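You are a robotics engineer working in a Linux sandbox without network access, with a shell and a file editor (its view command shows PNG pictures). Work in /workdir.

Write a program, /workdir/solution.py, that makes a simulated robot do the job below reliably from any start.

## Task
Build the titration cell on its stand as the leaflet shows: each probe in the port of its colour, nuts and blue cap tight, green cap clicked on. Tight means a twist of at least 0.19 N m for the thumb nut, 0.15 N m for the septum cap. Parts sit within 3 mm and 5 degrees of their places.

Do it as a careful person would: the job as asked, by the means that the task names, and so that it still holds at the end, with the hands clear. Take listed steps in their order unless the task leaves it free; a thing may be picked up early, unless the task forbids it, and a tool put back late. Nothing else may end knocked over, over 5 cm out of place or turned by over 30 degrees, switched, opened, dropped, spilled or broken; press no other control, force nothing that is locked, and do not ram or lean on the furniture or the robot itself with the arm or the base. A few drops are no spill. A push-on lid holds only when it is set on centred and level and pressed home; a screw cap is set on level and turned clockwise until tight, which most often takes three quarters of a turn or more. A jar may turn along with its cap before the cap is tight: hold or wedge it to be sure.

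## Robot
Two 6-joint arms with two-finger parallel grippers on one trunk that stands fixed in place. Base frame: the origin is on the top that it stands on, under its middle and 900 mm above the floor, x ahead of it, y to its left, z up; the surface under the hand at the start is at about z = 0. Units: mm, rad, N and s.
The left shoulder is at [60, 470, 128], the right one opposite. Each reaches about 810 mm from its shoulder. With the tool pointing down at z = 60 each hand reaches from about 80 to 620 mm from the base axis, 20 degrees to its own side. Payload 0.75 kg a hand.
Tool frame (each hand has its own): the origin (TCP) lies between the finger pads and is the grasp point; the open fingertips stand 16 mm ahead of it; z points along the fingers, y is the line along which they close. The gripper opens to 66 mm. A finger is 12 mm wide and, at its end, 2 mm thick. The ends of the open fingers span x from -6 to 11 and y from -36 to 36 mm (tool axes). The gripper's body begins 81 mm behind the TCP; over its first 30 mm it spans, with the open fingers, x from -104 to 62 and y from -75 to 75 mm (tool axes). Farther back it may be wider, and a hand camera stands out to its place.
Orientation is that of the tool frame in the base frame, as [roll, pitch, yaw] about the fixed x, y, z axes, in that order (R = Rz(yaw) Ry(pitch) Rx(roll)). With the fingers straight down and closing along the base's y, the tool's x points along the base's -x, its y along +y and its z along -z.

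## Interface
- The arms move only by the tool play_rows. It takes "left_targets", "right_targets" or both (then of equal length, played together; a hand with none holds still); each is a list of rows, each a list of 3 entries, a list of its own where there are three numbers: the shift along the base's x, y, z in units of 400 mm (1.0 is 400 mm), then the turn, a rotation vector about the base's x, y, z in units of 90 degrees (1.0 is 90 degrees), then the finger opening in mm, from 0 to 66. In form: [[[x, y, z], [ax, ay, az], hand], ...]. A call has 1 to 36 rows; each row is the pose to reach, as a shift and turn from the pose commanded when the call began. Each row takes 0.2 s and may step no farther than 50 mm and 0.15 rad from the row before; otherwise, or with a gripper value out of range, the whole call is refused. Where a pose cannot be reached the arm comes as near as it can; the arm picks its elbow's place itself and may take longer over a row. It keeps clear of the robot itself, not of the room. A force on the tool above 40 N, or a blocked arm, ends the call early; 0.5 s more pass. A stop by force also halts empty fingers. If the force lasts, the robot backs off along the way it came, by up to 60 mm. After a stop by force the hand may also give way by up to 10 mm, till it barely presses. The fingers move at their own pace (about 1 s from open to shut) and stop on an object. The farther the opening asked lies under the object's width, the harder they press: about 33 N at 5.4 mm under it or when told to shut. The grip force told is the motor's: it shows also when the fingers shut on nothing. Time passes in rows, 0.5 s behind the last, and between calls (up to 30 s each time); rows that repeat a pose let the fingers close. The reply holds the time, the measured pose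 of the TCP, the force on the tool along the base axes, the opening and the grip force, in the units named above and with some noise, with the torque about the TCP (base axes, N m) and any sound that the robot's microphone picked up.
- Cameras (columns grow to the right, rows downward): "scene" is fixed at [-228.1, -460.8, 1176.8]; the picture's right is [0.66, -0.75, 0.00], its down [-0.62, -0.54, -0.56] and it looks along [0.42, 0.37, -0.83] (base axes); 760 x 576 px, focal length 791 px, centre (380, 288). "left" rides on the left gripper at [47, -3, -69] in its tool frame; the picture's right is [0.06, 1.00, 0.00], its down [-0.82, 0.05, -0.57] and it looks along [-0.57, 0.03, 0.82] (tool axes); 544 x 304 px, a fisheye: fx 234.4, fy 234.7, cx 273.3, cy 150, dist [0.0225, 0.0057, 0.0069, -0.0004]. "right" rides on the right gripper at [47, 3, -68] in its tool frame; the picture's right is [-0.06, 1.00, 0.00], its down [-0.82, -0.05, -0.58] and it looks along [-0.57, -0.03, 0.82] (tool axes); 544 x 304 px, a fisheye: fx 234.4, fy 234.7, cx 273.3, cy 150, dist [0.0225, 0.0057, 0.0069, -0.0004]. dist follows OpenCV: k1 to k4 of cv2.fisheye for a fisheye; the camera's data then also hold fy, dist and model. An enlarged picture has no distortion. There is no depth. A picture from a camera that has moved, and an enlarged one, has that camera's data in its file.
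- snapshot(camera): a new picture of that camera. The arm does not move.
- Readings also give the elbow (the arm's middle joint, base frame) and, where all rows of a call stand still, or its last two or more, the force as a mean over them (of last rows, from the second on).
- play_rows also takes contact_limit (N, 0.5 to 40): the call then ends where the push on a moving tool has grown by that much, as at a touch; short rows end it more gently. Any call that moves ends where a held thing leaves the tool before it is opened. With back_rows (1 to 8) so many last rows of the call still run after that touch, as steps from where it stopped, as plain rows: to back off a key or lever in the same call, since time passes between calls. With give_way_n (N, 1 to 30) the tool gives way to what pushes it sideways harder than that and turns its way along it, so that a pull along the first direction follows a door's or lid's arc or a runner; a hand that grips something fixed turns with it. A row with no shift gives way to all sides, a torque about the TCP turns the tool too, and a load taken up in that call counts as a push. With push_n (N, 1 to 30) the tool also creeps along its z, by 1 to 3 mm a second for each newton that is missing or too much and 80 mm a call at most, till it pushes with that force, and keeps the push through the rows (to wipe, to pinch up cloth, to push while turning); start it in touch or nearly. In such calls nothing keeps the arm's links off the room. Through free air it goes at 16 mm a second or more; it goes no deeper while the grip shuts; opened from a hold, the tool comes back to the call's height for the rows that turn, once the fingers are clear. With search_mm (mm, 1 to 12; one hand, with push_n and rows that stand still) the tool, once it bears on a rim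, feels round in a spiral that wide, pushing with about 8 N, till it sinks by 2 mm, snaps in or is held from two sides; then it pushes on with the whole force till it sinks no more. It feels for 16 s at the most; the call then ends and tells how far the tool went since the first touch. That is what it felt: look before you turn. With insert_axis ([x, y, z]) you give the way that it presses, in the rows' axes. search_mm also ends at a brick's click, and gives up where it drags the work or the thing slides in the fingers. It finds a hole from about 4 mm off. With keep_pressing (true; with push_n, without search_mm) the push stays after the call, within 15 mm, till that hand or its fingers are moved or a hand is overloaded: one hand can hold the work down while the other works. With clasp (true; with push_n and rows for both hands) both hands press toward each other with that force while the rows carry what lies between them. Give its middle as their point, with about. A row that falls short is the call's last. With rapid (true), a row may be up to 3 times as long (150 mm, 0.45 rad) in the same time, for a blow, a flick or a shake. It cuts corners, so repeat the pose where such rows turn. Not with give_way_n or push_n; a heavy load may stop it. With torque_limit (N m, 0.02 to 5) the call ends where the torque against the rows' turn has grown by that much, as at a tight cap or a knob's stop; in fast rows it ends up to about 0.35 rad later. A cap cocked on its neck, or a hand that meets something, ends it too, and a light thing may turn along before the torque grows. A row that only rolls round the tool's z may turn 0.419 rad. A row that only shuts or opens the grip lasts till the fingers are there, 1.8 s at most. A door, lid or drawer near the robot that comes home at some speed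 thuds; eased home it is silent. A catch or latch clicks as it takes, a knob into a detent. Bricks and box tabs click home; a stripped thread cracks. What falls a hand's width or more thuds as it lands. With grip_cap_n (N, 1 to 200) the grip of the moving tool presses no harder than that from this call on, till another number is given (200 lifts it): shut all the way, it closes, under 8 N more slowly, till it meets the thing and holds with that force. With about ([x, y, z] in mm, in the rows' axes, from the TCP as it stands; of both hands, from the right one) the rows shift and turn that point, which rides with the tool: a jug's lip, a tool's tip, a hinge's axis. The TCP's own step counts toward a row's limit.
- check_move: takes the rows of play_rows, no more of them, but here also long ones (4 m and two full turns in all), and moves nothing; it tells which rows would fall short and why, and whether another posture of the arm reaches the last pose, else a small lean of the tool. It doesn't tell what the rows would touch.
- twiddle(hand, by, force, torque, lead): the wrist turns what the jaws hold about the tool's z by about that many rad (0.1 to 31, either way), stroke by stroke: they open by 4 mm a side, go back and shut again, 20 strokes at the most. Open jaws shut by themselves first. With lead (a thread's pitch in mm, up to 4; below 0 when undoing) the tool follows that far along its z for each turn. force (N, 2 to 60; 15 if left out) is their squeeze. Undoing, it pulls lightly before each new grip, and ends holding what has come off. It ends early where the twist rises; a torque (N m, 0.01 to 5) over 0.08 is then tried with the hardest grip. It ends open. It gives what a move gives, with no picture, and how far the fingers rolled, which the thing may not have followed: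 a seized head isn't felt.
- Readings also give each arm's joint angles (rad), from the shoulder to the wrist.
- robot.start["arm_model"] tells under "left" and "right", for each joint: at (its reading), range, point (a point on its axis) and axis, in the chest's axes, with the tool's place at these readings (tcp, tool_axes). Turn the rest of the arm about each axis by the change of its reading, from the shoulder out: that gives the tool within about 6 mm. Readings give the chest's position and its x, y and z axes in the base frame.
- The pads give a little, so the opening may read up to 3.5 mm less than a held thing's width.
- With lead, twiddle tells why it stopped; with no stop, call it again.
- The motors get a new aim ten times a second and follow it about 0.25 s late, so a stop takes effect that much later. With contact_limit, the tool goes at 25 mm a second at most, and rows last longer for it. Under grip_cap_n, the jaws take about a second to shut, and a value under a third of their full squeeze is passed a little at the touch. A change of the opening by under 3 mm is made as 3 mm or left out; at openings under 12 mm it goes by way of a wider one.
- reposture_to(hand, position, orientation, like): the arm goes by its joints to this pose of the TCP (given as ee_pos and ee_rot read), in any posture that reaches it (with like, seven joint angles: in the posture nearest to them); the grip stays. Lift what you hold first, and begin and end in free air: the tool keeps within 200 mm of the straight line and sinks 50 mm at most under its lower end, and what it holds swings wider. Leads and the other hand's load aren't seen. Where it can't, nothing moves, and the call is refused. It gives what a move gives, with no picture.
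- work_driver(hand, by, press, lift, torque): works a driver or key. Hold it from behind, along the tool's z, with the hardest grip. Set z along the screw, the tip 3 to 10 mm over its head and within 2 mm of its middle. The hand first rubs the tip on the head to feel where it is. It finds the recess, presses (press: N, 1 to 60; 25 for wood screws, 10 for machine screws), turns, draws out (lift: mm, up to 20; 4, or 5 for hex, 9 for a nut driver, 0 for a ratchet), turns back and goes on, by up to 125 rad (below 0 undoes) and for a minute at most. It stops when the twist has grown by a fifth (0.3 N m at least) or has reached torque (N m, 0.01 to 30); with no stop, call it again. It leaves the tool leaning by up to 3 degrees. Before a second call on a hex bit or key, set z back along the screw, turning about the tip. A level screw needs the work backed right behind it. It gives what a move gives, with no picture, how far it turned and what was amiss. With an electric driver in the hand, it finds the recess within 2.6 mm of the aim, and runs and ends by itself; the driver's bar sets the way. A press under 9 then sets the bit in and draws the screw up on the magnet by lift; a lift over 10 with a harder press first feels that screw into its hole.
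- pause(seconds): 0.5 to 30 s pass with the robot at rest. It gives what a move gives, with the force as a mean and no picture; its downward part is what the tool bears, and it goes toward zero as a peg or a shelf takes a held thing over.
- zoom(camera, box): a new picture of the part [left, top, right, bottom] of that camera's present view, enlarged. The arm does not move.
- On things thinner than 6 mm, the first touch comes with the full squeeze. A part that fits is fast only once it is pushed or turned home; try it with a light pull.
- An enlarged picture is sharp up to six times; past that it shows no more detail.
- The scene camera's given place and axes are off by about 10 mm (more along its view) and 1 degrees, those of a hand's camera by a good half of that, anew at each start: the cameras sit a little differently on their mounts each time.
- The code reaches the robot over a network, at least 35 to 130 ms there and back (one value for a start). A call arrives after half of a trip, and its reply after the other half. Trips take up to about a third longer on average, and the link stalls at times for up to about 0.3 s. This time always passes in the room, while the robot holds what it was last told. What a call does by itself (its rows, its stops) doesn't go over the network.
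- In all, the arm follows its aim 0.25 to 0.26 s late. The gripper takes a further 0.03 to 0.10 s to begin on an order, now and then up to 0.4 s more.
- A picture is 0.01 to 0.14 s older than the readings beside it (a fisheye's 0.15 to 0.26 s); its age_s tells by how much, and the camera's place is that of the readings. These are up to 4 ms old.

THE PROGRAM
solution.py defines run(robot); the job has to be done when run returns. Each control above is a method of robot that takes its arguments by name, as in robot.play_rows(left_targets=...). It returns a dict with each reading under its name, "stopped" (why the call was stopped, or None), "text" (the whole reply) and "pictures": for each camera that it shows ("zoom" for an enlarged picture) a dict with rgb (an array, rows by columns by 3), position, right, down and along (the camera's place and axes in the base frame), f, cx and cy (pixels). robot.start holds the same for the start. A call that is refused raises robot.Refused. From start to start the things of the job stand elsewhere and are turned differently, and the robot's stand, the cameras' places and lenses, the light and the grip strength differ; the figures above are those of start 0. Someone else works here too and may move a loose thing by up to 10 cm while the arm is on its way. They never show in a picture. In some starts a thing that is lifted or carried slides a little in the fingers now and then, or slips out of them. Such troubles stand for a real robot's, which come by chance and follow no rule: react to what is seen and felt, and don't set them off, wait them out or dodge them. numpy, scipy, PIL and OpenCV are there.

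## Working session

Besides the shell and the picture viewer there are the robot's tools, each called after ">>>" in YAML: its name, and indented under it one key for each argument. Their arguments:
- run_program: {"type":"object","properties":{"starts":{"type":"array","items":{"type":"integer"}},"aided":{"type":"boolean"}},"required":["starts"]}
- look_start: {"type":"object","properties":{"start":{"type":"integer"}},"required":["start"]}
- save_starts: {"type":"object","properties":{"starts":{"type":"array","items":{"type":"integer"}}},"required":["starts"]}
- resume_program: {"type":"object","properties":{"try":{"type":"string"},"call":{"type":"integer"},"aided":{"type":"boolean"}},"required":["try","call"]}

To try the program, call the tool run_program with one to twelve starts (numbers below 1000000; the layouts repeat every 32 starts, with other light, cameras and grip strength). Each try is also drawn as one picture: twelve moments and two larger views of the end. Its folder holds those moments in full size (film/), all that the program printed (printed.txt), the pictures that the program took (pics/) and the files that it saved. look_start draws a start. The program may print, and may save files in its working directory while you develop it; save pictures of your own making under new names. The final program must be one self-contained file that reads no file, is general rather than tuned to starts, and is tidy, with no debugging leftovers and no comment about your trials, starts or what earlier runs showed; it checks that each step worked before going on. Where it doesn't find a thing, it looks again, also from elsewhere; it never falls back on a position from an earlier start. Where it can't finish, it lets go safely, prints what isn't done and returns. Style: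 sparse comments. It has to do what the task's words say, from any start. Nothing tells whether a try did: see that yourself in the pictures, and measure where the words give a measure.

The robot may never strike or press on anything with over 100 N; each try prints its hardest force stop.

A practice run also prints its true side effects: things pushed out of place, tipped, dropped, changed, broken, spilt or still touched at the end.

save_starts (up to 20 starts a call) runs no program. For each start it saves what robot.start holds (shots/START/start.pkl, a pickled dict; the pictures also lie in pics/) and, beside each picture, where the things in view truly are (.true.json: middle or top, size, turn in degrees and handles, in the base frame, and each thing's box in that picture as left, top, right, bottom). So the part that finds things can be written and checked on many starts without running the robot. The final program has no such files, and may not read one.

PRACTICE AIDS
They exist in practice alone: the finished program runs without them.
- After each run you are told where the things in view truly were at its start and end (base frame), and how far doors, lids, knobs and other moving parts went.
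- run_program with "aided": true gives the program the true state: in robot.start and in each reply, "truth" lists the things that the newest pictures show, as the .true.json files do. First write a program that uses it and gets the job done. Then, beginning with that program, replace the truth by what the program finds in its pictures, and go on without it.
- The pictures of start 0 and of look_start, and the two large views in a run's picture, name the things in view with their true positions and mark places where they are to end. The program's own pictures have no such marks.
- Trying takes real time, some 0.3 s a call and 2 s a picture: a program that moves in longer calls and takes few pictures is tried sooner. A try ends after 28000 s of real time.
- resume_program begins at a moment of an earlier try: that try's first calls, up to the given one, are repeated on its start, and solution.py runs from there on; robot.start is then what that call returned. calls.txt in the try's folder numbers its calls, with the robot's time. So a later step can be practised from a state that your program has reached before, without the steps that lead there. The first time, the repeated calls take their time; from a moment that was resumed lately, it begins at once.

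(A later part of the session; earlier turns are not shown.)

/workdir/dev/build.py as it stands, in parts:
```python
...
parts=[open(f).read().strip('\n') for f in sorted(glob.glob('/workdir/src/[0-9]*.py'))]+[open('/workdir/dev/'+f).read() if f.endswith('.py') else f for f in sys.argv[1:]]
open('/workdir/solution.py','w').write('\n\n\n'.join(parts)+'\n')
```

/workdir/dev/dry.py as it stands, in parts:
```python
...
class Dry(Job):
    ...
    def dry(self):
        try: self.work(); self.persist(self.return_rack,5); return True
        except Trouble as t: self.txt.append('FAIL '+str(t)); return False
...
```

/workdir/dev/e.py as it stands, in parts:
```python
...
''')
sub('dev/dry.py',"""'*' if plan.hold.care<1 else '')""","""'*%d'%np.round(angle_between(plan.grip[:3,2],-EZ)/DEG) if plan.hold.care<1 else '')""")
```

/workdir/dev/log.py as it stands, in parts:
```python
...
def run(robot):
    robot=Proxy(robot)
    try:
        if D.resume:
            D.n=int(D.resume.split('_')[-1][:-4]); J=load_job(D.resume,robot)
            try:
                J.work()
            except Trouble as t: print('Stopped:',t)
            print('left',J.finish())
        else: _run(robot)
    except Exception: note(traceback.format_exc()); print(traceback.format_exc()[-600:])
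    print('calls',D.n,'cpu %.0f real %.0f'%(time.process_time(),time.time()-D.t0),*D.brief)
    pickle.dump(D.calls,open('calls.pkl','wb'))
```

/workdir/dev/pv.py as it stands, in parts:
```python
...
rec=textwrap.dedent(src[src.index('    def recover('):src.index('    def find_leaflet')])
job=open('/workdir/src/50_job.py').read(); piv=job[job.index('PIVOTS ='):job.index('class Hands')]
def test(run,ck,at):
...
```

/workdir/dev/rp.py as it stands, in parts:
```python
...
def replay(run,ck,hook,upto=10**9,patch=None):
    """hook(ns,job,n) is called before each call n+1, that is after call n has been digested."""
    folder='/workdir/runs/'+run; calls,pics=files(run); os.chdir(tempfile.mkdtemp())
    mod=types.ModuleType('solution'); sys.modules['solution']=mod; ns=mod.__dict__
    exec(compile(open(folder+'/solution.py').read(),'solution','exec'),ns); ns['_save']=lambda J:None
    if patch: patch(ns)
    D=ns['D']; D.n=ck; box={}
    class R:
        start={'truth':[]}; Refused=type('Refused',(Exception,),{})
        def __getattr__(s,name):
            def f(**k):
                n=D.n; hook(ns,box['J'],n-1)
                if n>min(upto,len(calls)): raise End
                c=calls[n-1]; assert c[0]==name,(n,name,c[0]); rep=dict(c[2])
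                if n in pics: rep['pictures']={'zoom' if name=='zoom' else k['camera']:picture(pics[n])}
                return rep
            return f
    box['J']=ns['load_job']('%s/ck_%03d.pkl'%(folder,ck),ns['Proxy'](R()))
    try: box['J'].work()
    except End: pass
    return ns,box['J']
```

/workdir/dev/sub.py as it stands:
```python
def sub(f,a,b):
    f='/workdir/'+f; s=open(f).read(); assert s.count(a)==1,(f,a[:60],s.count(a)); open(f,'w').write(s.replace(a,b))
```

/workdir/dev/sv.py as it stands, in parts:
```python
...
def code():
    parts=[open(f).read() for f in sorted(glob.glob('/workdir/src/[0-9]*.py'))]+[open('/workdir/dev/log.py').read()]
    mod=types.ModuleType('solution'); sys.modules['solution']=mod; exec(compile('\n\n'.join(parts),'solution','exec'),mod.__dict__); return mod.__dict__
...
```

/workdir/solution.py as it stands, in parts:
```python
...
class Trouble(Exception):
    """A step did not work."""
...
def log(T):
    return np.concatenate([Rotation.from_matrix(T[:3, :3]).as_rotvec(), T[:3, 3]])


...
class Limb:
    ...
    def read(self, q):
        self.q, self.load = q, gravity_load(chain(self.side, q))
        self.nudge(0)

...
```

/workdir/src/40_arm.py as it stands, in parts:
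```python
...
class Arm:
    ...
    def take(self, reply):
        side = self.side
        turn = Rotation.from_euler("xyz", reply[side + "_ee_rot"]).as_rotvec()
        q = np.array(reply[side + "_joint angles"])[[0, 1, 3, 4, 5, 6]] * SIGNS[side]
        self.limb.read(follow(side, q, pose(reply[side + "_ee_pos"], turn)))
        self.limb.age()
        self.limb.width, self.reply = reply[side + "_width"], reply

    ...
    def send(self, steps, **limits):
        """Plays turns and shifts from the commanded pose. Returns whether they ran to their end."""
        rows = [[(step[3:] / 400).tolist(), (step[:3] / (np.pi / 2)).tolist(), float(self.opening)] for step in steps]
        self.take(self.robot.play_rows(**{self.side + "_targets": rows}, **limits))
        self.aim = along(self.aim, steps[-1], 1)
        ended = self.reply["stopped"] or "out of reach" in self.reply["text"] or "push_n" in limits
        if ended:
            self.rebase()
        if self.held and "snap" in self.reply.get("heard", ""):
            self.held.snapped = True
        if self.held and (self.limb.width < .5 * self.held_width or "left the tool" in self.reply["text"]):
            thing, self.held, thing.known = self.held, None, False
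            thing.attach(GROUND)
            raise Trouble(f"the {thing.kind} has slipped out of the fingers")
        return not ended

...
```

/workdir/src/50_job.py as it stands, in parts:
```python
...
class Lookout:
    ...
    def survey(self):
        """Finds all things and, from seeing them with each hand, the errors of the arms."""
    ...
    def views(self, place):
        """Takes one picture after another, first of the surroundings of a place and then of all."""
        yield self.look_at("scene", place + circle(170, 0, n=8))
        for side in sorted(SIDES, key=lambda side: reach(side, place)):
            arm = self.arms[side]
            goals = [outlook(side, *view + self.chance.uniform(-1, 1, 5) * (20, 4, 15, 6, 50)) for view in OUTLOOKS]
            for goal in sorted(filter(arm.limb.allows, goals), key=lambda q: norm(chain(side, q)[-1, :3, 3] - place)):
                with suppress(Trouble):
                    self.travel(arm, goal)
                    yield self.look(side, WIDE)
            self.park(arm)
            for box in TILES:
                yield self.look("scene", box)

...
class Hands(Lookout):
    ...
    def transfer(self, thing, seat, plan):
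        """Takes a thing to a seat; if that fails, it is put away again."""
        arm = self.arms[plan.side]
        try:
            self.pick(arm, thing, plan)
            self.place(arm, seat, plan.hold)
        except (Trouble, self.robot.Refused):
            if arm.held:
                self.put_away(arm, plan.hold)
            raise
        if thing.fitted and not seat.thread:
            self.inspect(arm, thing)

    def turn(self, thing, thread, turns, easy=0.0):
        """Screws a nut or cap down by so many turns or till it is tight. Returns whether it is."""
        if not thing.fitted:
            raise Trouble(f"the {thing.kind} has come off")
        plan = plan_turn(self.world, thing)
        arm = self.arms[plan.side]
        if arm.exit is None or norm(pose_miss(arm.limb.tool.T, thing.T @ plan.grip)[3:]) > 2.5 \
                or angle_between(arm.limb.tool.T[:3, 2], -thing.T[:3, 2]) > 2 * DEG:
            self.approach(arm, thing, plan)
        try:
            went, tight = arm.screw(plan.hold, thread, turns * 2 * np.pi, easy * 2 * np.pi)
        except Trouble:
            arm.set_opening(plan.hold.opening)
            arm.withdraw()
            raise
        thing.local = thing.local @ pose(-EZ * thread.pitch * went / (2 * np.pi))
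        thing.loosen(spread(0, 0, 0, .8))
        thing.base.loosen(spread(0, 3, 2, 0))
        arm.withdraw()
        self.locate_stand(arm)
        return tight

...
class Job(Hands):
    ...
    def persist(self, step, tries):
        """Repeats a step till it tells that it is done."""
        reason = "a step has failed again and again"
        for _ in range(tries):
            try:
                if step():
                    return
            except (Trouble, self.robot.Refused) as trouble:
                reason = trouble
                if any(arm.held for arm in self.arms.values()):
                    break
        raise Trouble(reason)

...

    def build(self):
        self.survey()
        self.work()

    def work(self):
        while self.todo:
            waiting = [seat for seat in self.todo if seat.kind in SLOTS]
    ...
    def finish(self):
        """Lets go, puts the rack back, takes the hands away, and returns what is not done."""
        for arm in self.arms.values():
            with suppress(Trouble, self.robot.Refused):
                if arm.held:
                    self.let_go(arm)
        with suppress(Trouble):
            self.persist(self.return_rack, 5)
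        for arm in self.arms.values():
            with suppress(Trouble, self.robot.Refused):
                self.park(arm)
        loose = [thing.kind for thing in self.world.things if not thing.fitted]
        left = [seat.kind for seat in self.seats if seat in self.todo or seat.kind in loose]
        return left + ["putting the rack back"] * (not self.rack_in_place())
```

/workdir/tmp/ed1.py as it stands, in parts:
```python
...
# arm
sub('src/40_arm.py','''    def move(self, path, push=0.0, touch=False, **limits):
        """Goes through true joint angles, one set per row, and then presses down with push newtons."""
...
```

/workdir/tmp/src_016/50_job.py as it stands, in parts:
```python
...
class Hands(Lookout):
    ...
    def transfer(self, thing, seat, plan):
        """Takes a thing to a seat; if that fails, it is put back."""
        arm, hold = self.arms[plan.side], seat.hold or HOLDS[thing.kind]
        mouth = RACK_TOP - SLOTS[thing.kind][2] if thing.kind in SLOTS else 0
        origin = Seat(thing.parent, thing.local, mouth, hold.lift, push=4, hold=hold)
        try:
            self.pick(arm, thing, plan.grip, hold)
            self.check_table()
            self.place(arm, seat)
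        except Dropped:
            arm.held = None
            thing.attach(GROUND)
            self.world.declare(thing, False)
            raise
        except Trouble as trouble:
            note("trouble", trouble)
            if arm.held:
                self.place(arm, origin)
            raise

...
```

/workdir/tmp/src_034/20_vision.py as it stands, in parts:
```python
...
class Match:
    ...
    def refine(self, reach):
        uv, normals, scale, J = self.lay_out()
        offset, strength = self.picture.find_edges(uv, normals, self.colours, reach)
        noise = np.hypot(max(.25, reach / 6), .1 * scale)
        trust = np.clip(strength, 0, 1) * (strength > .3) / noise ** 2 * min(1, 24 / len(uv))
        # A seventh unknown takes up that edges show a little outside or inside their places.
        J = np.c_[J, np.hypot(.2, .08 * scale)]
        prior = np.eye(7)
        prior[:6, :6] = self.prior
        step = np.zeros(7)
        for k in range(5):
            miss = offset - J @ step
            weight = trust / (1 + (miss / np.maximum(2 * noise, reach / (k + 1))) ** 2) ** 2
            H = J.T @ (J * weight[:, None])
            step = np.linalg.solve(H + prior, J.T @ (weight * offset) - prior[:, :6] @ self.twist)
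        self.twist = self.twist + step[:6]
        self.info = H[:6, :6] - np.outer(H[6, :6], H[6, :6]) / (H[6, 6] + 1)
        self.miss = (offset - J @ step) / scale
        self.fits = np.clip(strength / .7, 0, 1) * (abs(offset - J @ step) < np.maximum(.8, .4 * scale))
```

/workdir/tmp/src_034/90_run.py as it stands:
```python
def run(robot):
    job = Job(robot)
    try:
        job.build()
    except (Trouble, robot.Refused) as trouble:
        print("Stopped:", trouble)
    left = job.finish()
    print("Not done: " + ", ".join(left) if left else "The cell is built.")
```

```bash
cd /workdir/dev; python - <<'EOF'
from sub import sub
sub('src/20_vision.py','''        self.miss = (offset - J @ step) / scale
''','')
sub('src/40_arm.py','''        self.take(self.robot.play_rows(**{self.side + "_targets": rows}, **limits))
''','''        try:
            self.take(self.robot.play_rows(**{self.side + "_targets": rows}, **limits))
        except self.robot.Refused as refusal:
            raise Trouble(f"a move was refused: {refusal}") from refusal
''')
s=open('/workdir/src/50_job.py').read()
s=s.replace('except (Trouble, self.robot.Refused) as trouble','except Trouble as trouble').replace('except (Trouble, self.robot.Refused):','except Trouble:').replace('suppress(Trouble, self.robot.Refused)','suppress(Trouble)')
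s=s.replace('''    def build(self):
        self.survey()
        self.work()

    def work(self):
''','''    def build(self):
''')
open('/workdir/src/50_job.py','w').write(s)
sub('src/90_run.py','''        job.build()
''','''        job.survey()
        job.build()
''')
sub('dev/log.py','J.work()','J.build()'); sub('dev/dry.py','self.work()','self.build()')
sub('dev/rp.py',"try: box['J'].work()","try: getattr(box['J'],'work',box['J'].build)()")
EOF
cd ..; python dev/build.py; awk 'length>120{print FILENAME": "FNR": "length}' src/*; python - <<'EOF'
import ast,re,collections
s=open('/workdir/solution.py').read(); t=ast.parse(s)
words=collections.Counter(re.findall(r'[A-Za-z_]\w*',re.sub(r'#.*','',s)))
names=set()
for n in ast.walk(t):
    if isinstance(n,(ast.FunctionDef,ast.ClassDef)): names.add(n.name)
    elif isinstance(n,ast.Name) and isinstance(n.ctx,ast.Store): names.add(n.id)
    elif isinstance(n,ast.Attribute) and isinstance(n.ctx,ast.Store): names.add(n.attr)
    elif isinstance(n,ast.arg): names.add(n.arg)
    elif isinstance(n,ast.alias): names.add(n.asname or n.name)
print([n for n in names if words[n]<2])
loads={n.attr for n in ast.walk(t) if isinstance(n,ast.Attribute) and isinstance(n.ctx,ast.Load)}
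print('attrs never read',{n.attr for n in ast.walk(t) if isinstance(n,ast.Attribute) and isinstance(n.ctx,ast.Store)}-loads)
for f in ast.walk(t):
    if isinstance(f,ast.FunctionDef):
        st={n.id for n in ast.walk(f) if isinstance(n,ast.Name) and isinstance(n.ctx,ast.Store)}|{a.arg for a in f.args.args}
        ld={n.id for n in ast.walk(f) if isinstance(n,ast.Name) and isinstance(n.ctx,ast.Load)}
        u=st-ld-{'_','self'}
        if u: print(f.name,u)
EOF
```

```text
src/35_world.py: 214: 121
src/45_plan.py: 323: 121
src/45_plan.py: 435: 124
['__getitem__', 'wrap']
attrs never read set()
```

```bash
cd /workdir; ls; wc -l src/*; grep -n "wrap" -r src dev/*.py | head -20; awk 'length>120 {print FILENAME": "FNR}' src/*.py
```

```text
dev
mont.py
pics
runs
shots
solution.py
src
start0
tmp
   100 src/00_geom.py
   150 src/10_shapes.py
    80 src/15_parts.py
   171 src/20_vision.py
   130 src/25_robot.py
    89 src/30_belief.py
   366 src/35_world.py
   206 src/40_arm.py
   560 src/45_plan.py
   557 src/50_job.py
     9 src/90_run.py
  2418 total
src/00_geom.py:37:def wrap(angle):
dev/hx.py:19:wrap_(Hands,'pull',after=_crs)
dev/log.py:30:def wrap_(cls,name,before=None,after=None):
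dev/log.py:51:wrap_(World,'track_all',after=_tracked)
dev/log.py:52:wrap_(World,'recover',after=lambda W,r,th,*a:note('RECOVER',th.kind,r))
dev/log.py:53:wrap_(World,'see_fingers',after=lambda W,m:D.ms.append(m))
dev/log.py:54:wrap_(World,'discover',after=lambda W,r,th,*a,**k: r and note('found',th.kind,th.middle,tru(th)))
dev/log.py:56:wrap_(Hands,'approach',before=_pick)
dev/log.py:57:wrap_(Hands,'place',before=lambda J,arm,seat,hold:note('PLACE',arm.held.kind,seat.T[:3,3]))
dev/log.py:58:wrap_(Hands,'turn',before=lambda J,th,thread,*a:note('TURN',th.kind,*a))
dev/log.py:59:wrap_(Lookout,'find',before=lambda J,th:note('FIND',th.kind))
dev/log.py:79:wrap_(Job,'fit',before=_fit)
dev/log.py:80:for _n in('bring_stand','bring_rack','return_rack'): wrap_(Job,_n,before=lambda J,*a,**k:_save(J))
dev/log.py:81:wrap_(Hands,'slide',before=lambda J,g:(setattr(D,'W',J.world),note('SLIDE',(g-J.world['rack'].T)[:2,3])))
dev/log.py:82:wrap_(Arm,'haul',before=lambda a,g,*k:note('HAUL',pose_miss(a.limb.tool.T,g)[3:],tru(D.W['stand'])),after=lambda a,r,g,*k:note('HAULED',pose_miss(a.limb.tool.T,g)[3:],tru(D.W['stand'])))
dev/log.py:83:wrap_(Hands,'pull',before=lambda J,d:setattr(D,'W',J.world))
dev/log.py:87:wrap_(Hands,'place',before=_place)
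dev/log.py:90:wrap_(Arm,'press',before=_off('entered'))
dev/log.py:91:wrap_(Arm,'feel_for_hole',before=_off('FEEL'),after=lambda a,r,n:_off('entered')(a))
dev/log.py:92:wrap_(Arm,'relax',before=_off('seated'))
src/35_world.py: 214
src/45_plan.py: 323
src/45_plan.py: 435
```

```bash
cd /workdir; cat src/00_geom.py src/10_shapes.py src/15_parts.py
```

```text
"""Builds the titration cell. Units: mm, rad, N. A twist is (rotation, shift)."""
from collections import namedtuple
from contextlib import suppress
from dataclasses import dataclass, replace
from functools import cache
from itertools import islice, product, takewhile

import cv2
import numpy as np
from scipy.spatial import ConvexHull
from scipy.spatial.transform import Rotation

cv2.setNumThreads(1)
DEG = np.pi / 180
EX, EY, EZ = np.eye(3)
norm = np.linalg.norm


class Trouble(Exception):
    """A step did not work."""


# ---------------------------------------------------------------- geometry

def unit(v):
    return v / np.maximum(norm(v, axis=-1, keepdims=True), 1e-12)


def dot(a, b):
    return (a * b).sum(-1)


def cross(a, b):
    return a[..., [1, 2, 0]] * b[..., [2, 0, 1]] - a[..., [2, 0, 1]] * b[..., [1, 2, 0]]


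def wrap(angle):
    return (angle + np.pi) % (2 * np.pi) - np.pi


def polar(radius, angle, z=0.0):
    return np.array([radius * np.cos(angle), radius * np.sin(angle), z])


def pose(shift=(0, 0, 0), turn=None):
    T = np.eye(4)
    T[:3, 3] = shift
    if turn is not None:
        T[:3, :3] = cv2.Rodrigues(np.asarray(turn, float))[0]
    return T


def rot(turn):
    return pose(turn=turn)


def exp(twist):
    return pose(twist[3:], twist[:3])


def log(T):
    return np.concatenate([Rotation.from_matrix(T[:3, :3]).as_rotvec(), T[:3, 3]])


def inv(T):
    out = np.eye(4)
    out[:3, :3] = T[:3, :3].T
    out[:3, 3] = -T[:3, 3] @ T[:3, :3]
    return out


def carry(T, points):
    return np.asarray(points) @ T[:3, :3].T + T[:3, 3]


def adjoint(T):
    x, y, z = T[:3, 3]
    out = np.zeros((6, 6))
    out[:3, :3] = out[3:, 3:] = T[:3, :3]
    out[3:, :3] = np.array([[0, -z, y], [z, 0, -x], [-y, x, 0]]) @ T[:3, :3]
    return out


def angle_between(a, b):
    return np.arccos(np.clip(unit(a) @ unit(b), -1, 1))


def swing(a, b):
    """The shortest turn that takes direction a to direction b."""
    return unit(cross(a, b)) * angle_between(a, b)


def yaw_of(T):
    return np.arctan2(T[1, 0], T[0, 0])


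def thin(count, most):
    return np.linspace(0, count - 1, min(count, most)).round().astype(int)


# ---------------------------------------------------------------- shapes

def tint(r, g, b, enough):
    """Colour step from outside to inside of an edge, scaled so that 1 is a clear edge."""
    return np.array([r, g, b]) / enough


RED, ORANGE = tint(1, -.5, -.5, .09), tint(1, -.2, -.8, .09)
YELLOW, GREEN = tint(.55, .45, -1, .09), tint(-.8, 1, -.2, .06)
BLUE, BEIGE = tint(-.7, -.3, 1, .07), tint(.55, .45, -1, .016)
BLACK, GREY = tint(-1, -1, -1, .27), tint(-1, -1, -1, .15)
STEEL, SLATE = tint(-1, -.9, -.5, .1), tint(-1, -.8, .6, .06)
WHITE, GLASS = tint(1, 1, 1, .07), tint(-1, .85, 0, .02)


def circle(radius, z, at=(0, 0), n=48):
    a = np.arange(n) * 2 * np.pi / n
    return np.c_[at[0] + radius * np.cos(a), at[1] + radius * np.sin(a), np.full(n, float(z))]


def rim(radius, z, colour, at=(0, 0), out=(1, 0), faces=((0, 1), (0, -1))):
    """Edge samples of a circle, by default a painted one. Directions are (outward, upward)."""
    n = int(np.clip(radius * 3, 16, 96))
    radial = circle(1, 0, n=n)
    out, n1, n2 = (unit(radial * r + EZ * up) for r, up in (out, *faces))
    return np.stack([circle(radius, z, at, n), cross(EZ, radial) * 8 * radius / n, out, n1, n2,
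                     np.tile(colour, (n, 1))], 1)


class Solid:
    """A convex body, perhaps with a bore. Each edge sample holds its point, its stretch of
    the edge, the outward direction, the normals of its two faces and its colour step."""

    def __init__(self, corners, colour=None, rough=None, bore=0, lip=(0, 0), at=(0, 0)):
        self.corners = np.array(corners if rough is None else rough, float)
        self.colour, self.bore, self.at = colour, bore, np.array(at)
        self.hull = ConvexHull(self.corners)
        self.planes = np.unique(self.hull.equations.round(5), axis=0)
        self.low, self.high = self.corners.min(0), self.corners.max(0)
        self.middle = (self.low + self.high) / 2
        self.radius = norm(self.corners - self.middle, axis=1).max()
        self.edges = np.zeros((0, 6, 3))
        if colour is not None:
            self.edges = np.concatenate([self.sample_edges(ConvexHull(corners)), *self.lips(lip)])

    def sample_edges(self, hull):
        face = np.repeat(np.arange(len(hull.simplices)), 3)
        side = np.tile(np.arange(3), len(hull.simplices))
        other = hull.neighbors[face, side]
        n1, n2 = hull.equations[face, :3], hull.equations[other, :3]
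        a, b = (hull.points[hull.simplices[face, (side + k) % 3]] for k in (1, 2))
        rows = np.flatnonzero((face < other) & (dot(n1, n2) < 1 - 1e-6))
        count = np.ceil(norm(b - a, axis=1)[rows] / np.clip(self.radius / 16, 1.2, 12))
        share = np.concatenate([(np.arange(c) + .5) / c for c in count])[:, None]
        i = np.repeat(rows, count.astype(int))
        stretch = (b - a)[i] / np.repeat(count, count.astype(int))[:, None]
        return np.stack([a[i] + share * (b - a)[i], stretch, unit(n1 + n2)[i],
                         n1[i], n2[i], np.tile(self.colour, (len(i), 1))], 1)

    def lips(self, bevels):
        """The edges of the bore's bevels at its lower and upper end."""
        return [rim(self.bore + wider, z, self.colour, self.at, np.add(*faces), faces)
                for end, up, bevel in zip((self.low[2], self.high[2]), (-1, 1), bevels) if self.bore
                for wider, z, *faces in ((0, end - up * bevel, (-1, 0), (-1, up)),
                                         (bevel, end, (-1, up), (0, up)))]

    def hides(self, points, eye, grow, behind=False):
        """Which lines from the points to the eye pass through the body."""
        ray = eye - points
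        depth = points @ self.planes[:, :3].T + self.planes[:, 3] - grow
        rate = ray @ self.planes[:, :3].T
        t = -depth / np.where(abs(rate) < 1e-9, 1e-9, rate)
        enter = np.maximum(np.where(rate < 0, t, -9).max(1), np.where(behind, -9, 0))
        leave = np.minimum(np.where(rate >= 0, t, 9).min(1), 1)
        hit = enter < leave
        if self.bore:
            ends = [norm(points[:, :2] + ray[:, :2] * t[:, None] - self.at, axis=1)
                    for t in (enter, leave)]
            hit &= np.maximum(*ends) > self.bore - grow + (grow < 0) * .6
        return hit

    def distance(self, points):
        """How far the points lie outside the body (at least), below zero inside it."""
        out = (points @ self.planes[:, :3].T + self.planes[:, 3]).max(1)
        return np.maximum(out, self.bore - norm(points[:, :2] - self.at, axis=1)) if self.bore else out

    def surface(self, step):
        out = []
        for a, b, c in self.corners[self.hull.simplices]:
            n = int(max(norm(a - b), norm(b - c), norm(c - a)) / step * 1.5) + 1
            i, j = np.nonzero(np.add.outer(np.arange(n + 1), np.arange(n + 1)) <= n)
            out.append(a + np.outer(i / n, b - a) + np.outer(j / n, c - a))
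        out = np.vstack([self.corners, *out])
        if self.bore:
            out = out[norm(out[:, :2] - self.at, axis=1) > self.bore]
        return out[np.unique((out / step).round(), axis=0, return_index=True)[1]]


def lathe(profile, colour=None, at=(0, 0), **more):
    fine, rough = (np.vstack([circle(r, z, at, n) for r, z in profile])
                   for n in (48, 24 if profile[0][0] > 20 else 12))
    return Solid(fine, colour, rough, at=at, **more)


def drum(radius, z0, z1, bevel, colour=None, **more):
    return lathe([(radius - bevel, z0), (radius, z0 + bevel), (radius, z1 - bevel),
                  (radius - bevel, z1)], colour, **more)


def block(xs, ys, zs, colour=None, bevel=0.0, place=np.eye(4)):
    corners = np.array(list(product(xs, ys, zs)), float)
    inward = np.sign(corners.mean(0) - corners) * bevel
    return Solid(carry(place, np.vstack([corners + inward * (1 - e) for e in np.eye(3)])), colour)


class Shape:
    """Solids and painted edges. turn is the angle after which it looks alike (0: round)."""

    def __init__(self, solids, marks=(), turn=0.0, trim=None):
        self.solids, self.turn = solids, turn
        self.edges = np.concatenate([s.edges for s in solids] + list(marks))
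        if trim:
            self.edges = self.edges[trim(self.edges[:, 0])]
        self.corners = np.vstack([s.corners for s in solids])
        self.middle = (self.corners.min(0) + self.corners.max(0)) / 2
        self.radius = norm(self.corners - self.middle, axis=1).max()
        self.width, self.height = 2 * self.corners[:, 0].max(), self.corners[:, 2].max()

    @cache
    def surface(self, step):
        return np.vstack([solid.surface(step) for solid in self.solids])

    def distance(self, points):
        return np.min([solid.distance(points) for solid in self.solids], axis=0)

    def outline(self, eye, most):
        """Visible edge points, the normals of their planes of sight, their colour steps."""
        point, along, out, n1, n2, colour = self.edges.transpose(1, 0, 2)
        sight = unit(eye - point)
        keep = np.flatnonzero(dot(n1, sight) * dot(n2, sight) < 0)
        length = np.cumsum(norm(cross(along[keep], sight[keep]), axis=1))
        keep = keep[np.unique(np.searchsorted(length, np.linspace(0, length[-1:].sum(), most)[1:-1]))] \
            if len(keep) else keep
        for solid in self.solids:
            alike = (colour[keep] == solid.colour).all(1) & (dot(n1[keep], n2[keep]) > -.99)
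            keep = keep[~solid.hides(point[keep], eye, -.35, alike)]
        normal = unit(cross(along[keep], sight[keep]))
        return point[keep], normal * np.sign(dot(normal, out[keep]))[:, None], colour[keep]


# ---------------------------------------------------------------- the parts

DECK, HEAD_HEIGHT, ROD_TOP, PLATE, RACK_TOP = 36.0, 125.0, 153.0, 14.4, 74.5
RODS = [polar(66, a * DEG)[:2] for a in (90, 210, 330)]
PORTS = {name: polar(30, a * DEG)[:2] for name, a in
         (("electrode", 45), ("drying tube", 135), ("dosing tip", 225), ("drain tube", 315))}
PORT_MARKS = [mark for at, colour, inner in zip(PORTS.values(), (BLUE, GREEN, YELLOW, RED), (7.5, 8.5, 6, 6))
              for mark in (rim(inner + 4, PLATE, colour, at), rim(inner, PLATE, colour, at, (-1, 0)))]
SLOTS = {"drain tube": (-75, 80, 8), "drying tube": (-25, 80, 61),
         "dosing tip": (25, 80, 8), "electrode": (75, 80, 8)}


def stand_shape():
    solids = [block((-80, 80), (-85, 85), (0, DECK), BEIGE, 3.8),
              lathe([(46.2, DECK), (46.2, DECK + 6)], SLATE, bore=39.2, lip=(0, 2))]
    solids += [lathe([(3, DECK), (3, ROD_TOP - 2), (1.8, ROD_TOP)], STEEL, at) for at in RODS]
    return Shape(solids, turn=2 * np.pi)


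def head_shape():
    plan = np.array([carry(rot(a * DEG * EZ), [x, y, 0])[:2] for a in (0, 120, 240)
                     for x, y in ((3.2, 77.6), (-3.2, 77.6), (8.6, 74.4), (-8.6, 74.4), (0, -53))])
    plate = Solid([(x, y, z) for x, y in plan for z in (0, PLATE)], GREY)
    return Shape([plate, drum(10.5, PLATE - 1, 32, .8)], PORT_MARKS, 2 * np.pi)


def rack_shape():
    legs = [block((x - 3.8, x + 3.8), (60.3, 99.7), (3, 60), GREY) for x in (-101, 101)]
    return Shape([block((-125, 125), (-110, 110), (0, 3), GREY),
                  block((-104.8, 104.8), (60.3, 99.7), (59, RACK_TOP), GREY, 1), *legs], turn=2 * np.pi)


def glass_shape(colour):
    return Shape([lathe([(29.2, 19), (47.2, 40), (47.2, 81.3)], colour),
                  lathe([(29.2, 0), (29.2, 19)], colour)])


def bars(length, width, zs, colour, bevel):
    return [block((-length, length), (-width, width), zs, colour, bevel, rot(EZ * yaw)) for yaw in (0, np.pi / 2)]


def tube_probe(colour):
    return Shape([lathe([(7.05, 66), (7.05, 108.5), (5.55, 110)], colour), drum(2, 0, 66, .5)])


def drying_tube_shape():
    solids = [lathe([(12.1, 16.2), (12.1, 26.7)], GREEN), lathe([(12.1, 26.7), (12.1, 67)], ORANGE),
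              drum(12, 66.8, 71, .1), drum(8.7, 71, 80, .5), drum(6.5, 0, 16, .5)]
    return Shape(solids, [rim(12.1, z, colour, out=(0, 1), faces=((1, 0), (-1, 0)))
                          for z, colour in ((26.7, GREEN), (66.9, ORANGE))])


SHAPES = {
    "stand": stand_shape(),
    "rack": rack_shape(),
    "head": head_shape(),
    "seal ring": Shape([drum(50, 7, 12, .6, ORANGE, bore=39), drum(42.6, 0, 7, .6, ORANGE, bore=39)]),
    "centring ring": Shape([drum(38.8, 0, 16, 1, BLACK, bore=30.65, lip=(1.45, 1.45))]),
    "glass": glass_shape(GLASS),
    "blue cap": Shape([drum(15.65, 0, 21.2, 1, BLUE)], [rim(5.4, 21.2, BLACK)]),
    "green cap": Shape([lathe([(12, 0), (12.4, .5), (12.4, 13.3), (10.6, 15.1)], GREEN),
                        drum(3, 15, 19, .8, GREEN)]),
    "septum": Shape([drum(9.7, 6.1, 14, .7, RED), drum(6.1, 0, 6.1, 1.1, RED)]),
    "nut": Shape([drum(13.2, 6, 17, .85, BLACK), drum(7, 0, 6, .3)], [rim(3.3, 17, BLACK)]),
    "cross": Shape(bars(18.3, 4.3, (9.5, 11.5), WHITE, .9) + bars(19, 5, (0, 9), None, 1), turn=np.pi / 2),
    "drain tube": tube_probe(RED),
    "dosing tip": tube_probe(YELLOW),
    "electrode": Shape([lathe([(8, 66), (8, 107), (6.9, 108.1)], BLUE), drum(4.8, 108, 118, .8),
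                        drum(5, 0, 66, .5)]),
    "drying tube": drying_tube_shape(),
}
# What a hand's camera sees of the cross on the table and in the glass, and of the glass: its rim or mirroring floor.
CROSS_NEAR = Shape(bars(19, 5, (0, 12), WHITE, 2.8))
CROSS_TOP = Shape(bars(17.6, 3.6, (10.5, 11), WHITE, .2), trim=lambda p: abs(p[:, :2]).max(1) > 4.4)
GLASS_RIM = Shape([drum(5, 0, 1, .1)], [rim(47.2, 81.3, GLASS * 1.5)])
GLASS_FLOOR = Shape([drum(5, 0, 1, .1)], [rim(26.8, 4, .3 * GREY - BEIGE)])
# From how many sides a body looks alike, and the finer marks that tell these apart.
TELLTALES = {"stand": (4, Shape(SHAPES["stand"].solids[2:])), "head": (3, Shape(SHAPES["head"].solids[1:], PORT_MARKS))}
```

```bash
cd /workdir; cat src/20_vision.py src/25_robot.py src/30_belief.py
```

```text
# ---------------------------------------------------------------- pictures

def balance_of(rgb):
    """Gains that turn the table, the most common bright surface, grey."""
    pixels = cv2.blur(rgb, (5, 5))[::4, ::4].reshape(-1, 3).astype(float) + 1
    level = pixels.mean(1)
    pixels = pixels[(level > np.percentile(level, 55)) & (pixels.max(1) < 252)]
    return 1 / np.median(pixels / pixels.mean(1, keepdims=True), axis=0)


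class Picture:
    def __init__(self, data, balance):
        axes = np.array([data["right"], data["down"], data["along"]]).T
        self.stated = pose(data["position"], Rotation.from_matrix(axes).as_rotvec())
        self.f = data["f"]
        self.centre = np.array([data["cx"], data["cy"]]) - .5
        self.size = np.array(data["rgb"].shape[1::-1])
        image = data["rgb"].astype(np.float32) * balance.astype(np.float32)
        self.levels = [cv2.GaussianBlur(image, (0, 0), .6)]
        for _ in range(4):
            self.levels.append(cv2.pyrDown(self.levels[-1]))

    def pixel(self, points):
        return points[..., :2] / np.maximum(points[..., 2:], 1) * self.f + self.centre

    def inside(self, uv, border=3):
        return ((uv > border) & (uv < self.size - border)).all(-1)

    def sample(self, uv, level=0):
        grid = (uv.reshape(len(uv), -1, 2) / 2 ** level).astype(np.float32, copy=False)
        out = cv2.remap(self.levels[level], grid, None, cv2.INTER_LINEAR,
                        borderMode=cv2.BORDER_REPLICATE)
        return out.reshape(*uv.shape[:-1], 3)

    def project(self, T, points, normals):
        """Pixels, outward picture normals and pixels per mm of edge points."""
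        points, normals = carry(T, points), (normals @ T[:3, :3].T)[:, :2]
        length = np.maximum(norm(normals, axis=1), 1e-6)
        return self.pixel(points), normals / length[:, None], self.f / np.maximum(points[:, 2], 1) / length

    def support(self, uv, normals, colours, gap):
        """How clearly (-1 to 1) each edge shows at each of its places uv[edge, place]."""
        level = int(np.clip(np.log2(gap), 0, 4))
        across = (normals[:, None] * gap).astype(np.float32)
        inner, outer = self.sample(uv - across, level), self.sample(uv + across, level)
        step = ((inner - outer) @ colours[:, :, None].astype(np.float32))[..., 0]
        return np.clip(step / (2 * (inner[..., 1] + outer[..., 1]) + 40), -1, 1)

    def find_edges(self, uv, normals, colours, reach):
        """Offsets along the normals to the best edges, and their strengths."""
        offsets = np.arange(-reach - 2, reach + 2.1, .5)
        line = uv[:, None] + normals[:, None] * offsets[:, None]
        along = normals[:, None, ::-1] * (1, -1)
        profile = sum(self.sample(line + along * k) for k in (-1.2, 0, 1.2)) / 3
        step = ((profile[:, :-4] - profile[:, 4:]) @ colours[:, :, None])[..., 0]
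        step /= 2 * profile.mean((1, 2))[:, None] + 20
        left, middle, right = step[:, :-2], step[:, 1:-1], step[:, 2:]
        offsets = offsets[3:-3]
        strength = np.where((middle >= left) & (middle > right), middle, 0).clip(0)
        best = np.arange(len(uv)), (np.sqrt(strength) * np.exp(-.7 * (offsets / reach) ** 2)).argmax(1)
        bend = np.minimum(left - 2 * middle + right, -1e-9)[best]
        return offsets[best[1]] + np.clip(.25 * (left - right)[best] / bend, -.5, .5), strength[best]


def in_view(picture, T, points, blockers):
    """Which points of a thing at T (camera frame) show in the picture."""
    points = carry(T, points)
    seen = picture.inside(picture.pixel(points)) & (points[:, 2] > 15)
    length = dot(points, points)

    def passes(body, place, grow):
        middle = carry(place, body.middle)
        miss = points * np.clip(points @ middle / length, 0, 1)[:, None] - middle
        return seen & (dot(miss, miss) < (body.radius + grow) ** 2)

    for shape, place, grow in blockers:
        if seen.any() and passes(shape, place, grow).any():
            back = inv(place)
            for solid in shape.solids:
                near = passes(solid, place, grow)
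                if near.any():
                    seen[near] = ~solid.hides(carry(back, points[near]), back[:3, 3], grow)
    return seen


class Match:
    """Fit of a shape to a picture, from a guess T (camera frame) with covariance spread."""

    def __init__(self, picture, shape, T, spread, blockers):
        self.picture, self.shape, self.guess, self.blockers = picture, shape, T, blockers
        self.spread = spread + np.diag([1e-10] * 3 + [1e-6] * 3)
        self.prior = np.linalg.inv(self.spread)
        self.twist, self.info = np.zeros(6), np.zeros((6, 6))
        self.score = self.shown = self.count = self.surprise = 0
        if not self.gather():
            return
        reach = self.shift()
        for k in range(6):
            if k in (0, 3) and not self.gather():
                return
            self.refine(max(1.5, reach * .62 ** k))
        self.score, self.surprise = self.fits.mean(), self.twist @ self.prior @ self.twist

    @property
    def T(self):
        return self.guess @ exp(self.twist)

    def gather(self):
        edges = self.shape.outline(inv(self.T)[:3, 3], 260)
        seen = in_view(self.picture, self.T, edges[0], self.blockers)
        self.points, self.normals, self.colours = (e[seen] for e in edges)
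        self.count, self.shown = seen.sum(), seen.sum() / max(len(seen), 1)
        return self.count >= 12

    def lay_out(self):
        uv, normals, scale = self.picture.project(self.T, self.points, self.normals)
        return uv, normals, scale, np.c_[cross(self.points, self.normals), self.normals] * scale[:, None]

    def is_coloured(self):
        uv, normals, scale, _ = self.lay_out()
        inside = np.median(self.picture.sample(uv - normals * 3 * np.median(scale)), axis=0)
        return np.ptp(inside) > .26 * inside.mean() + 5

    def shift(self):
        """Slides the outline over the picture, in several sizes or turns if these are in doubt.
        Returns how far its edges may still be off."""
        uv, normals, _, J = self.lay_out()
        slide = np.linalg.solve(normals.T @ normals + np.eye(2) * .01, normals.T @ J)
        root = np.linalg.cholesky(self.spread)
        _, doubts, modes = np.linalg.svd((J - normals @ slide) @ root / np.sqrt(len(J)), full_matrices=False)
        count = min(int(doubts[0] / 1.5), 4)
        mode = root @ modes[0] * (count > 0)
        doubts[0] /= 2 * count + 1
        reach, spread = np.clip(2.5 * norm(doubts), 2.5, 9), self.spread - np.outer(mode, mode) * .9
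        cover = slide @ spread @ slide.T + np.eye(2) * .5
        span = np.minimum(3.5 * np.sqrt(np.diag(cover)), 110)
        if span.max() < 5 and not count:
            return max(reach, span.max())
        gap = np.clip(span.max() / 14, 1.3, min(4, np.ptp(uv, axis=0).max() / 7 + 1.3))
        gap = max(gap, doubts[0]) if count else gap
        steps = [np.arange(-(s // gap), s // gap + 1) * gap for s in span]
        grid = np.stack(np.meshgrid(*steps), -1).reshape(-1, 2)
        i, weight, best = thin(len(uv), 70), np.linalg.inv(cover), -np.inf
        for k in np.arange(-count, count + 1) * 2.8 / (count + .5):
            uv, normals, _ = self.picture.project(self.guess @ exp(mode * k), self.points[i], self.normals[i])
            score = self.picture.support(uv[:, None] + grid, normals, self.colours[i], gap).mean(0)
            score -= .008 * (dot(grid @ weight, grid) + k * k)
            if score.max() > best:
                best, self.twist = score.max(), mode * k + spread @ slide.T @ weight @ grid[score.argmax()]
        return max(reach, 1.5 * gap)

    def refine(self, reach):
        uv, normals, scale, J = self.lay_out()
        offset, strength = self.picture.find_edges(uv, normals, self.colours, reach)
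        noise = np.hypot(max(.25, reach / 6), .1 * scale)
        trust = np.clip(strength, 0, 1) * (strength > .3) / noise ** 2 * min(1, 24 / len(uv))
        # A seventh unknown takes up that edges show a little outside or inside their places.
        J = np.c_[J, np.hypot(.2, .08 * scale)]
        prior = np.eye(7)
        prior[:6, :6] = self.prior
        step = np.zeros(7)
        for k in range(5):
            miss = offset - J @ step
            weight = trust / (1 + (miss / np.maximum(2 * noise, reach / (k + 1))) ** 2) ** 2
            H = J.T @ (J * weight[:, None])
            step = np.linalg.solve(H + prior, J.T @ (weight * offset) - prior[:, :6] @ self.twist)
        self.twist = self.twist + step[:6]
        self.info = H[:6, :6] - np.outer(H[6, :6], H[6, :6]) / (H[6, 6] + 1)
        self.fits = np.clip(strength / .7, 0, 1) * (abs(offset - J @ step) < np.maximum(.8, .4 * scale))


# ---------------------------------------------------------------- the robot's build

SIDES = {"left": 1, "right": -1}
SIGNS = {"left": np.array([-1, 1, 1, -1, 1, -1]), "right": np.ones(6)}
AXES = np.array([EZ, EY, EY, EZ, EY, EZ])
LINKS = np.array([(0, 0, 0), (0, 0, 0), (59.55, 0, 300), (0, 0, 200), (0, 0, 100), (0, 0, 199.8)])
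# The joints' range for the left arm. The robot's body limits the waist; a straight wrist is singular.
LOWEST = np.array([-1.335, -1.7, .4, -2.5, .2, -2.95])
HIGHEST = np.array([1.13, 1.19, 3.0, 2.5, 2.1, 2.95])
SPARE = np.array([.025, .1, .2, .1, .14, .15])
DOWN = np.diag([-1.0, 1, -1, 1])
TIP = 16.0


def shoulder(side):
    return np.array([60.0, 470.0 * SIDES[side], 128.0])


def chain(side, q):
    frames, T = [], pose(shoulder(side))
    for link, axis, angle in zip(LINKS, AXES, q):
        T = T @ pose(link, axis * angle)
        frames.append(T)
    return np.array(frames)


def joint_twists(frames, about=np.zeros(3)):
    axes = (frames[:, :3, :3] @ AXES[:, :, None])[..., 0]
    return np.vstack([axes.T, cross(axes, about - frames[:, :3, 3]).T])


def gravity_load(frames):
    """The torque (N m) that the arm's own weight puts on each joint."""
    load = np.zeros(6)
    for link, at, newtons in ((1, (20, 0, 200), 8), (2, (0, 0, 150), 6), (5, (-8, 0, -130), 9)):
        load[:link + 1] -= joint_twists(frames, carry(frames[link], at))[5, :link + 1] * newtons / 1000
    return load


def solve_joints(side, T):
    """Joint angles with the elbow up, or None out of reach."""
    x, y, z = carry(T, [0, 0, -LINKS[5, 2]]) - shoulder(side)
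    upper, fore, crook = norm(LINKS[2]), 300.0, np.arctan2(LINKS[2, 0], LINKS[2, 2])
    bend = (x * x + y * y + z * z - upper ** 2 - fore ** 2) / (2 * upper * fore)
    if abs(bend) >= 1:
        return None
    bend, waist = np.arccos(bend), np.arctan2(y, x)
    lean = np.arctan2(np.hypot(x, y), z) - np.arctan2(fore * np.sin(bend), upper + fore * np.cos(bend))
    R = (rot(EZ * waist) @ rot(EY * (lean + bend)))[:3, :3].T @ T[:3, :3]
    twist, pitch = np.arctan2(R[1, 2], R[0, 2]), np.arccos(np.clip(R[2, 2], -1, 1))
    roll = yaw_of((rot(EZ * twist) @ rot(EY * pitch))[:3, :3].T @ R)
    return np.array([waist, lean - crook, bend + crook, twist, pitch, roll])


def pose_miss(T, goal):
    """Turn and shift from T to goal, in the base's axes."""
    return np.concatenate([log(goal @ inv(T))[:3], goal[:3, 3] - T[:3, 3]])


def follow(side, q, goal, part=np.eye(4), any_yaw=False):
    """Joint angles near q that bring part, a pose in the tool frame, to goal."""
    scale = np.array([200, 200, 0 if any_yaw else 200, 1, 1, 1])
    for _ in range(3):
        frames = chain(side, q)
        T = frames[-1] @ part
        miss = pose_miss(T, goal)
        if any_yaw:
            miss[:3] = swing(T[:3, 2], goal[:3, 2])
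        J = joint_twists(frames, T[:3, 3]) * scale[:, None]
        q = q + np.linalg.solve(J.T @ J + np.eye(6) * 9, J.T @ (miss * scale))
    return q


def reach(side, place):
    return norm((place - shoulder(side))[..., :2], axis=-1)


def joint_travel(a, b):
    """About how far (mm) any part of the arm goes between two postures."""
    turn = b - a
    return norm(turn * (550, 450, 330, 200, 150, 110))


def posture(side, radius, bearing, z, tilt=0.0, roll=0.0):
    """Joint angles for a tool that leans outward from the shoulder by tilt."""
    place = shoulder(side) * (1, 1, 0) + polar(radius, bearing, z)
    return solve_joints(side, pose(place, EZ * bearing) @ rot(-EY * tilt) @ DOWN @ rot(EZ * roll))


def finger(width, side, back=-30):
    """A finger from its tip back to z = back."""
    tip = np.array([(x, y, TIP) for x in (-1.5, 8.6) for y in (-.12, 1.08)])
    root = np.array([(x, y, -30) for x in (-18.2, 18.4) for y in (4.6, 19.8)])
    corners = np.vstack([tip, tip + (root - tip) * (TIP - back) / (TIP + 30)])
    return (corners + EY * width / 2) * (1, side, 1)


def fingertips(width):
    return Shape([Solid(finger(width, side), BLACK) for side in (1, -1)], trim=lambda p: p[:, 2] > -22)


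@cache
def finger_shapes(width):
    roots = [block((-22, 22), side * (width / 2 + np.array([7, 27])), (-76, -50)) for side in (1, -1)]
    return Shape([Solid(finger(width, side, -52)) for side in (1, -1)] + roots)


def strut(a, b, radius):
    a, b = np.array(a, float), np.array(b, float)
    ends = np.vstack([circle(radius, z, n=8) for z in (0, norm(b - a))])
    return Solid(carry(pose(a, swing(EZ, b - a)), ends))


def slab(outline, half):
    return Solid([(x, y, z) for x, z in outline for y in (-half, half)])


# The fingers' rail, the wrist, the motor with the box behind it, and the fisheye on its stalk.
HAND = Shape([slab([(-18, -75), (18, -75), (24, -97), (-28, -97)], 75), drum(41, -205, -131, 1),
              slab([(30, -96), (-38, -84), (-105, -93), (-115, -117), (-75, -135), (12, -131)], 23),
              slab([(17, -82), (17, -89), (50, -92), (62, -82), (52, -71)], 12)])
FOREARM = Shape([block((-28, 28), (-48, 48), (-30, 70)), block((-25, 25), (-34, 34), (70, 315))])
UPPER_ARM = Shape([block((-30, 30), (-55, 55), (-25, 60)), block((-20, 20), (-25, 25), (60, 270)),
                   block((-20, 85), (-42, 42), (270, 325))])
FOOT = Shape([lathe([(112, 0), (112, 22), (72, 45), (66, 180)], at=(8, 0)),
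              block((-205, -60), (-48, 48), (0, 45))])
MAST = Shape([drum(48, 0, 75, 1, at=(8, 0)), strut((8, 0, 60), (-153, 5, 568), 26),
              strut((-153, 5, 568), (-105, 10, 690), 45), block((-160, -40), (-85, 95), (650, 740))])


# ---------------------------------------------------------------- what is believed

def spread(tilt=0.0, yaw=0.0, side=0.0, up=0.0):
    return np.array([tilt * DEG, tilt * DEG, yaw * DEG, side, side, up])


class Belief:
    """One Kalman filter over the errors of the arms, the cameras and the places of all things."""
    SIZE = 200

    def __init__(self):
        self.P = np.zeros((self.SIZE, self.SIZE))
        self.members, self.used = [], 0

    def enrol(self, member, size):
        member.index = slice(self.used, self.used + size)
        self.used += size
        self.members.append(member)

    def relate(self, frame, thing):
        """The thing's pose in the frame, and how its error (own axes) hangs on the state."""
        T = thing.T
        J = adjoint(inv(T)) @ (thing.jacobian() - frame.jacobian())
        return inv(frame.T) @ T, J

    def correct(self, J, info, pull):
        """Takes in a measure of J x, in information form."""
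        PJ = self.P @ J.T
        mix = np.linalg.inv(np.eye(len(J)) + info @ J @ PJ)
        change = PJ @ mix @ pull
        self.P -= PJ @ mix @ info @ PJ.T
        # Large corrections leave errors of second order behind.
        self.P = (self.P + self.P.T) / 2 + np.diag((.04 * change) ** 2)
        for member in self.members:
            member.nudge(change[member.index])

    def blend(self, index, rows, sigma=0.0):
        """Replaces the errors at index by rows @ state plus fresh noise."""
        self.P[index] = rows @ self.P
        self.P[:, index] = self.P @ rows.T
        self.P[index, index] += np.diag(np.ones(len(rows)) * sigma ** 2)


class Ground:
    T, base = np.eye(4), None

    def jacobian(self):
        return np.zeros((6, Belief.SIZE))


GROUND = Ground()


class Frame:
    """An uncertain pose relative to a parent."""

    def __init__(self, belief, parent=GROUND, local=np.eye(4), sigma=0.0):
        self.belief = belief
        belief.enrol(self, 6)
        self.reset(parent, local, sigma)

    @property
    def T(self):
        return self.parent.T @ self.local

    def jacobian(self):
        J = self.parent.jacobian()
        J[:, self.index] += adjoint(self.T)
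        return J

    def nudge(self, change):
        self.local = self.local @ exp(change)

    def loosen(self, sigma, keep=1.0):
        self.belief.blend(self.index, np.eye(Belief.SIZE)[self.index] * keep, sigma)

    def reset(self, parent, local, sigma):
        self.parent, self.local = parent, local
        self.loosen(sigma, 0.0)

    def attach(self, parent):
        self.local, J = self.belief.relate(parent, self)
        self.belief.blend(self.index, J)
        self.parent = parent

    def rides_on(self, frame):
        return self.parent is frame or isinstance(self.parent, Frame) and self.parent.rides_on(frame)
```

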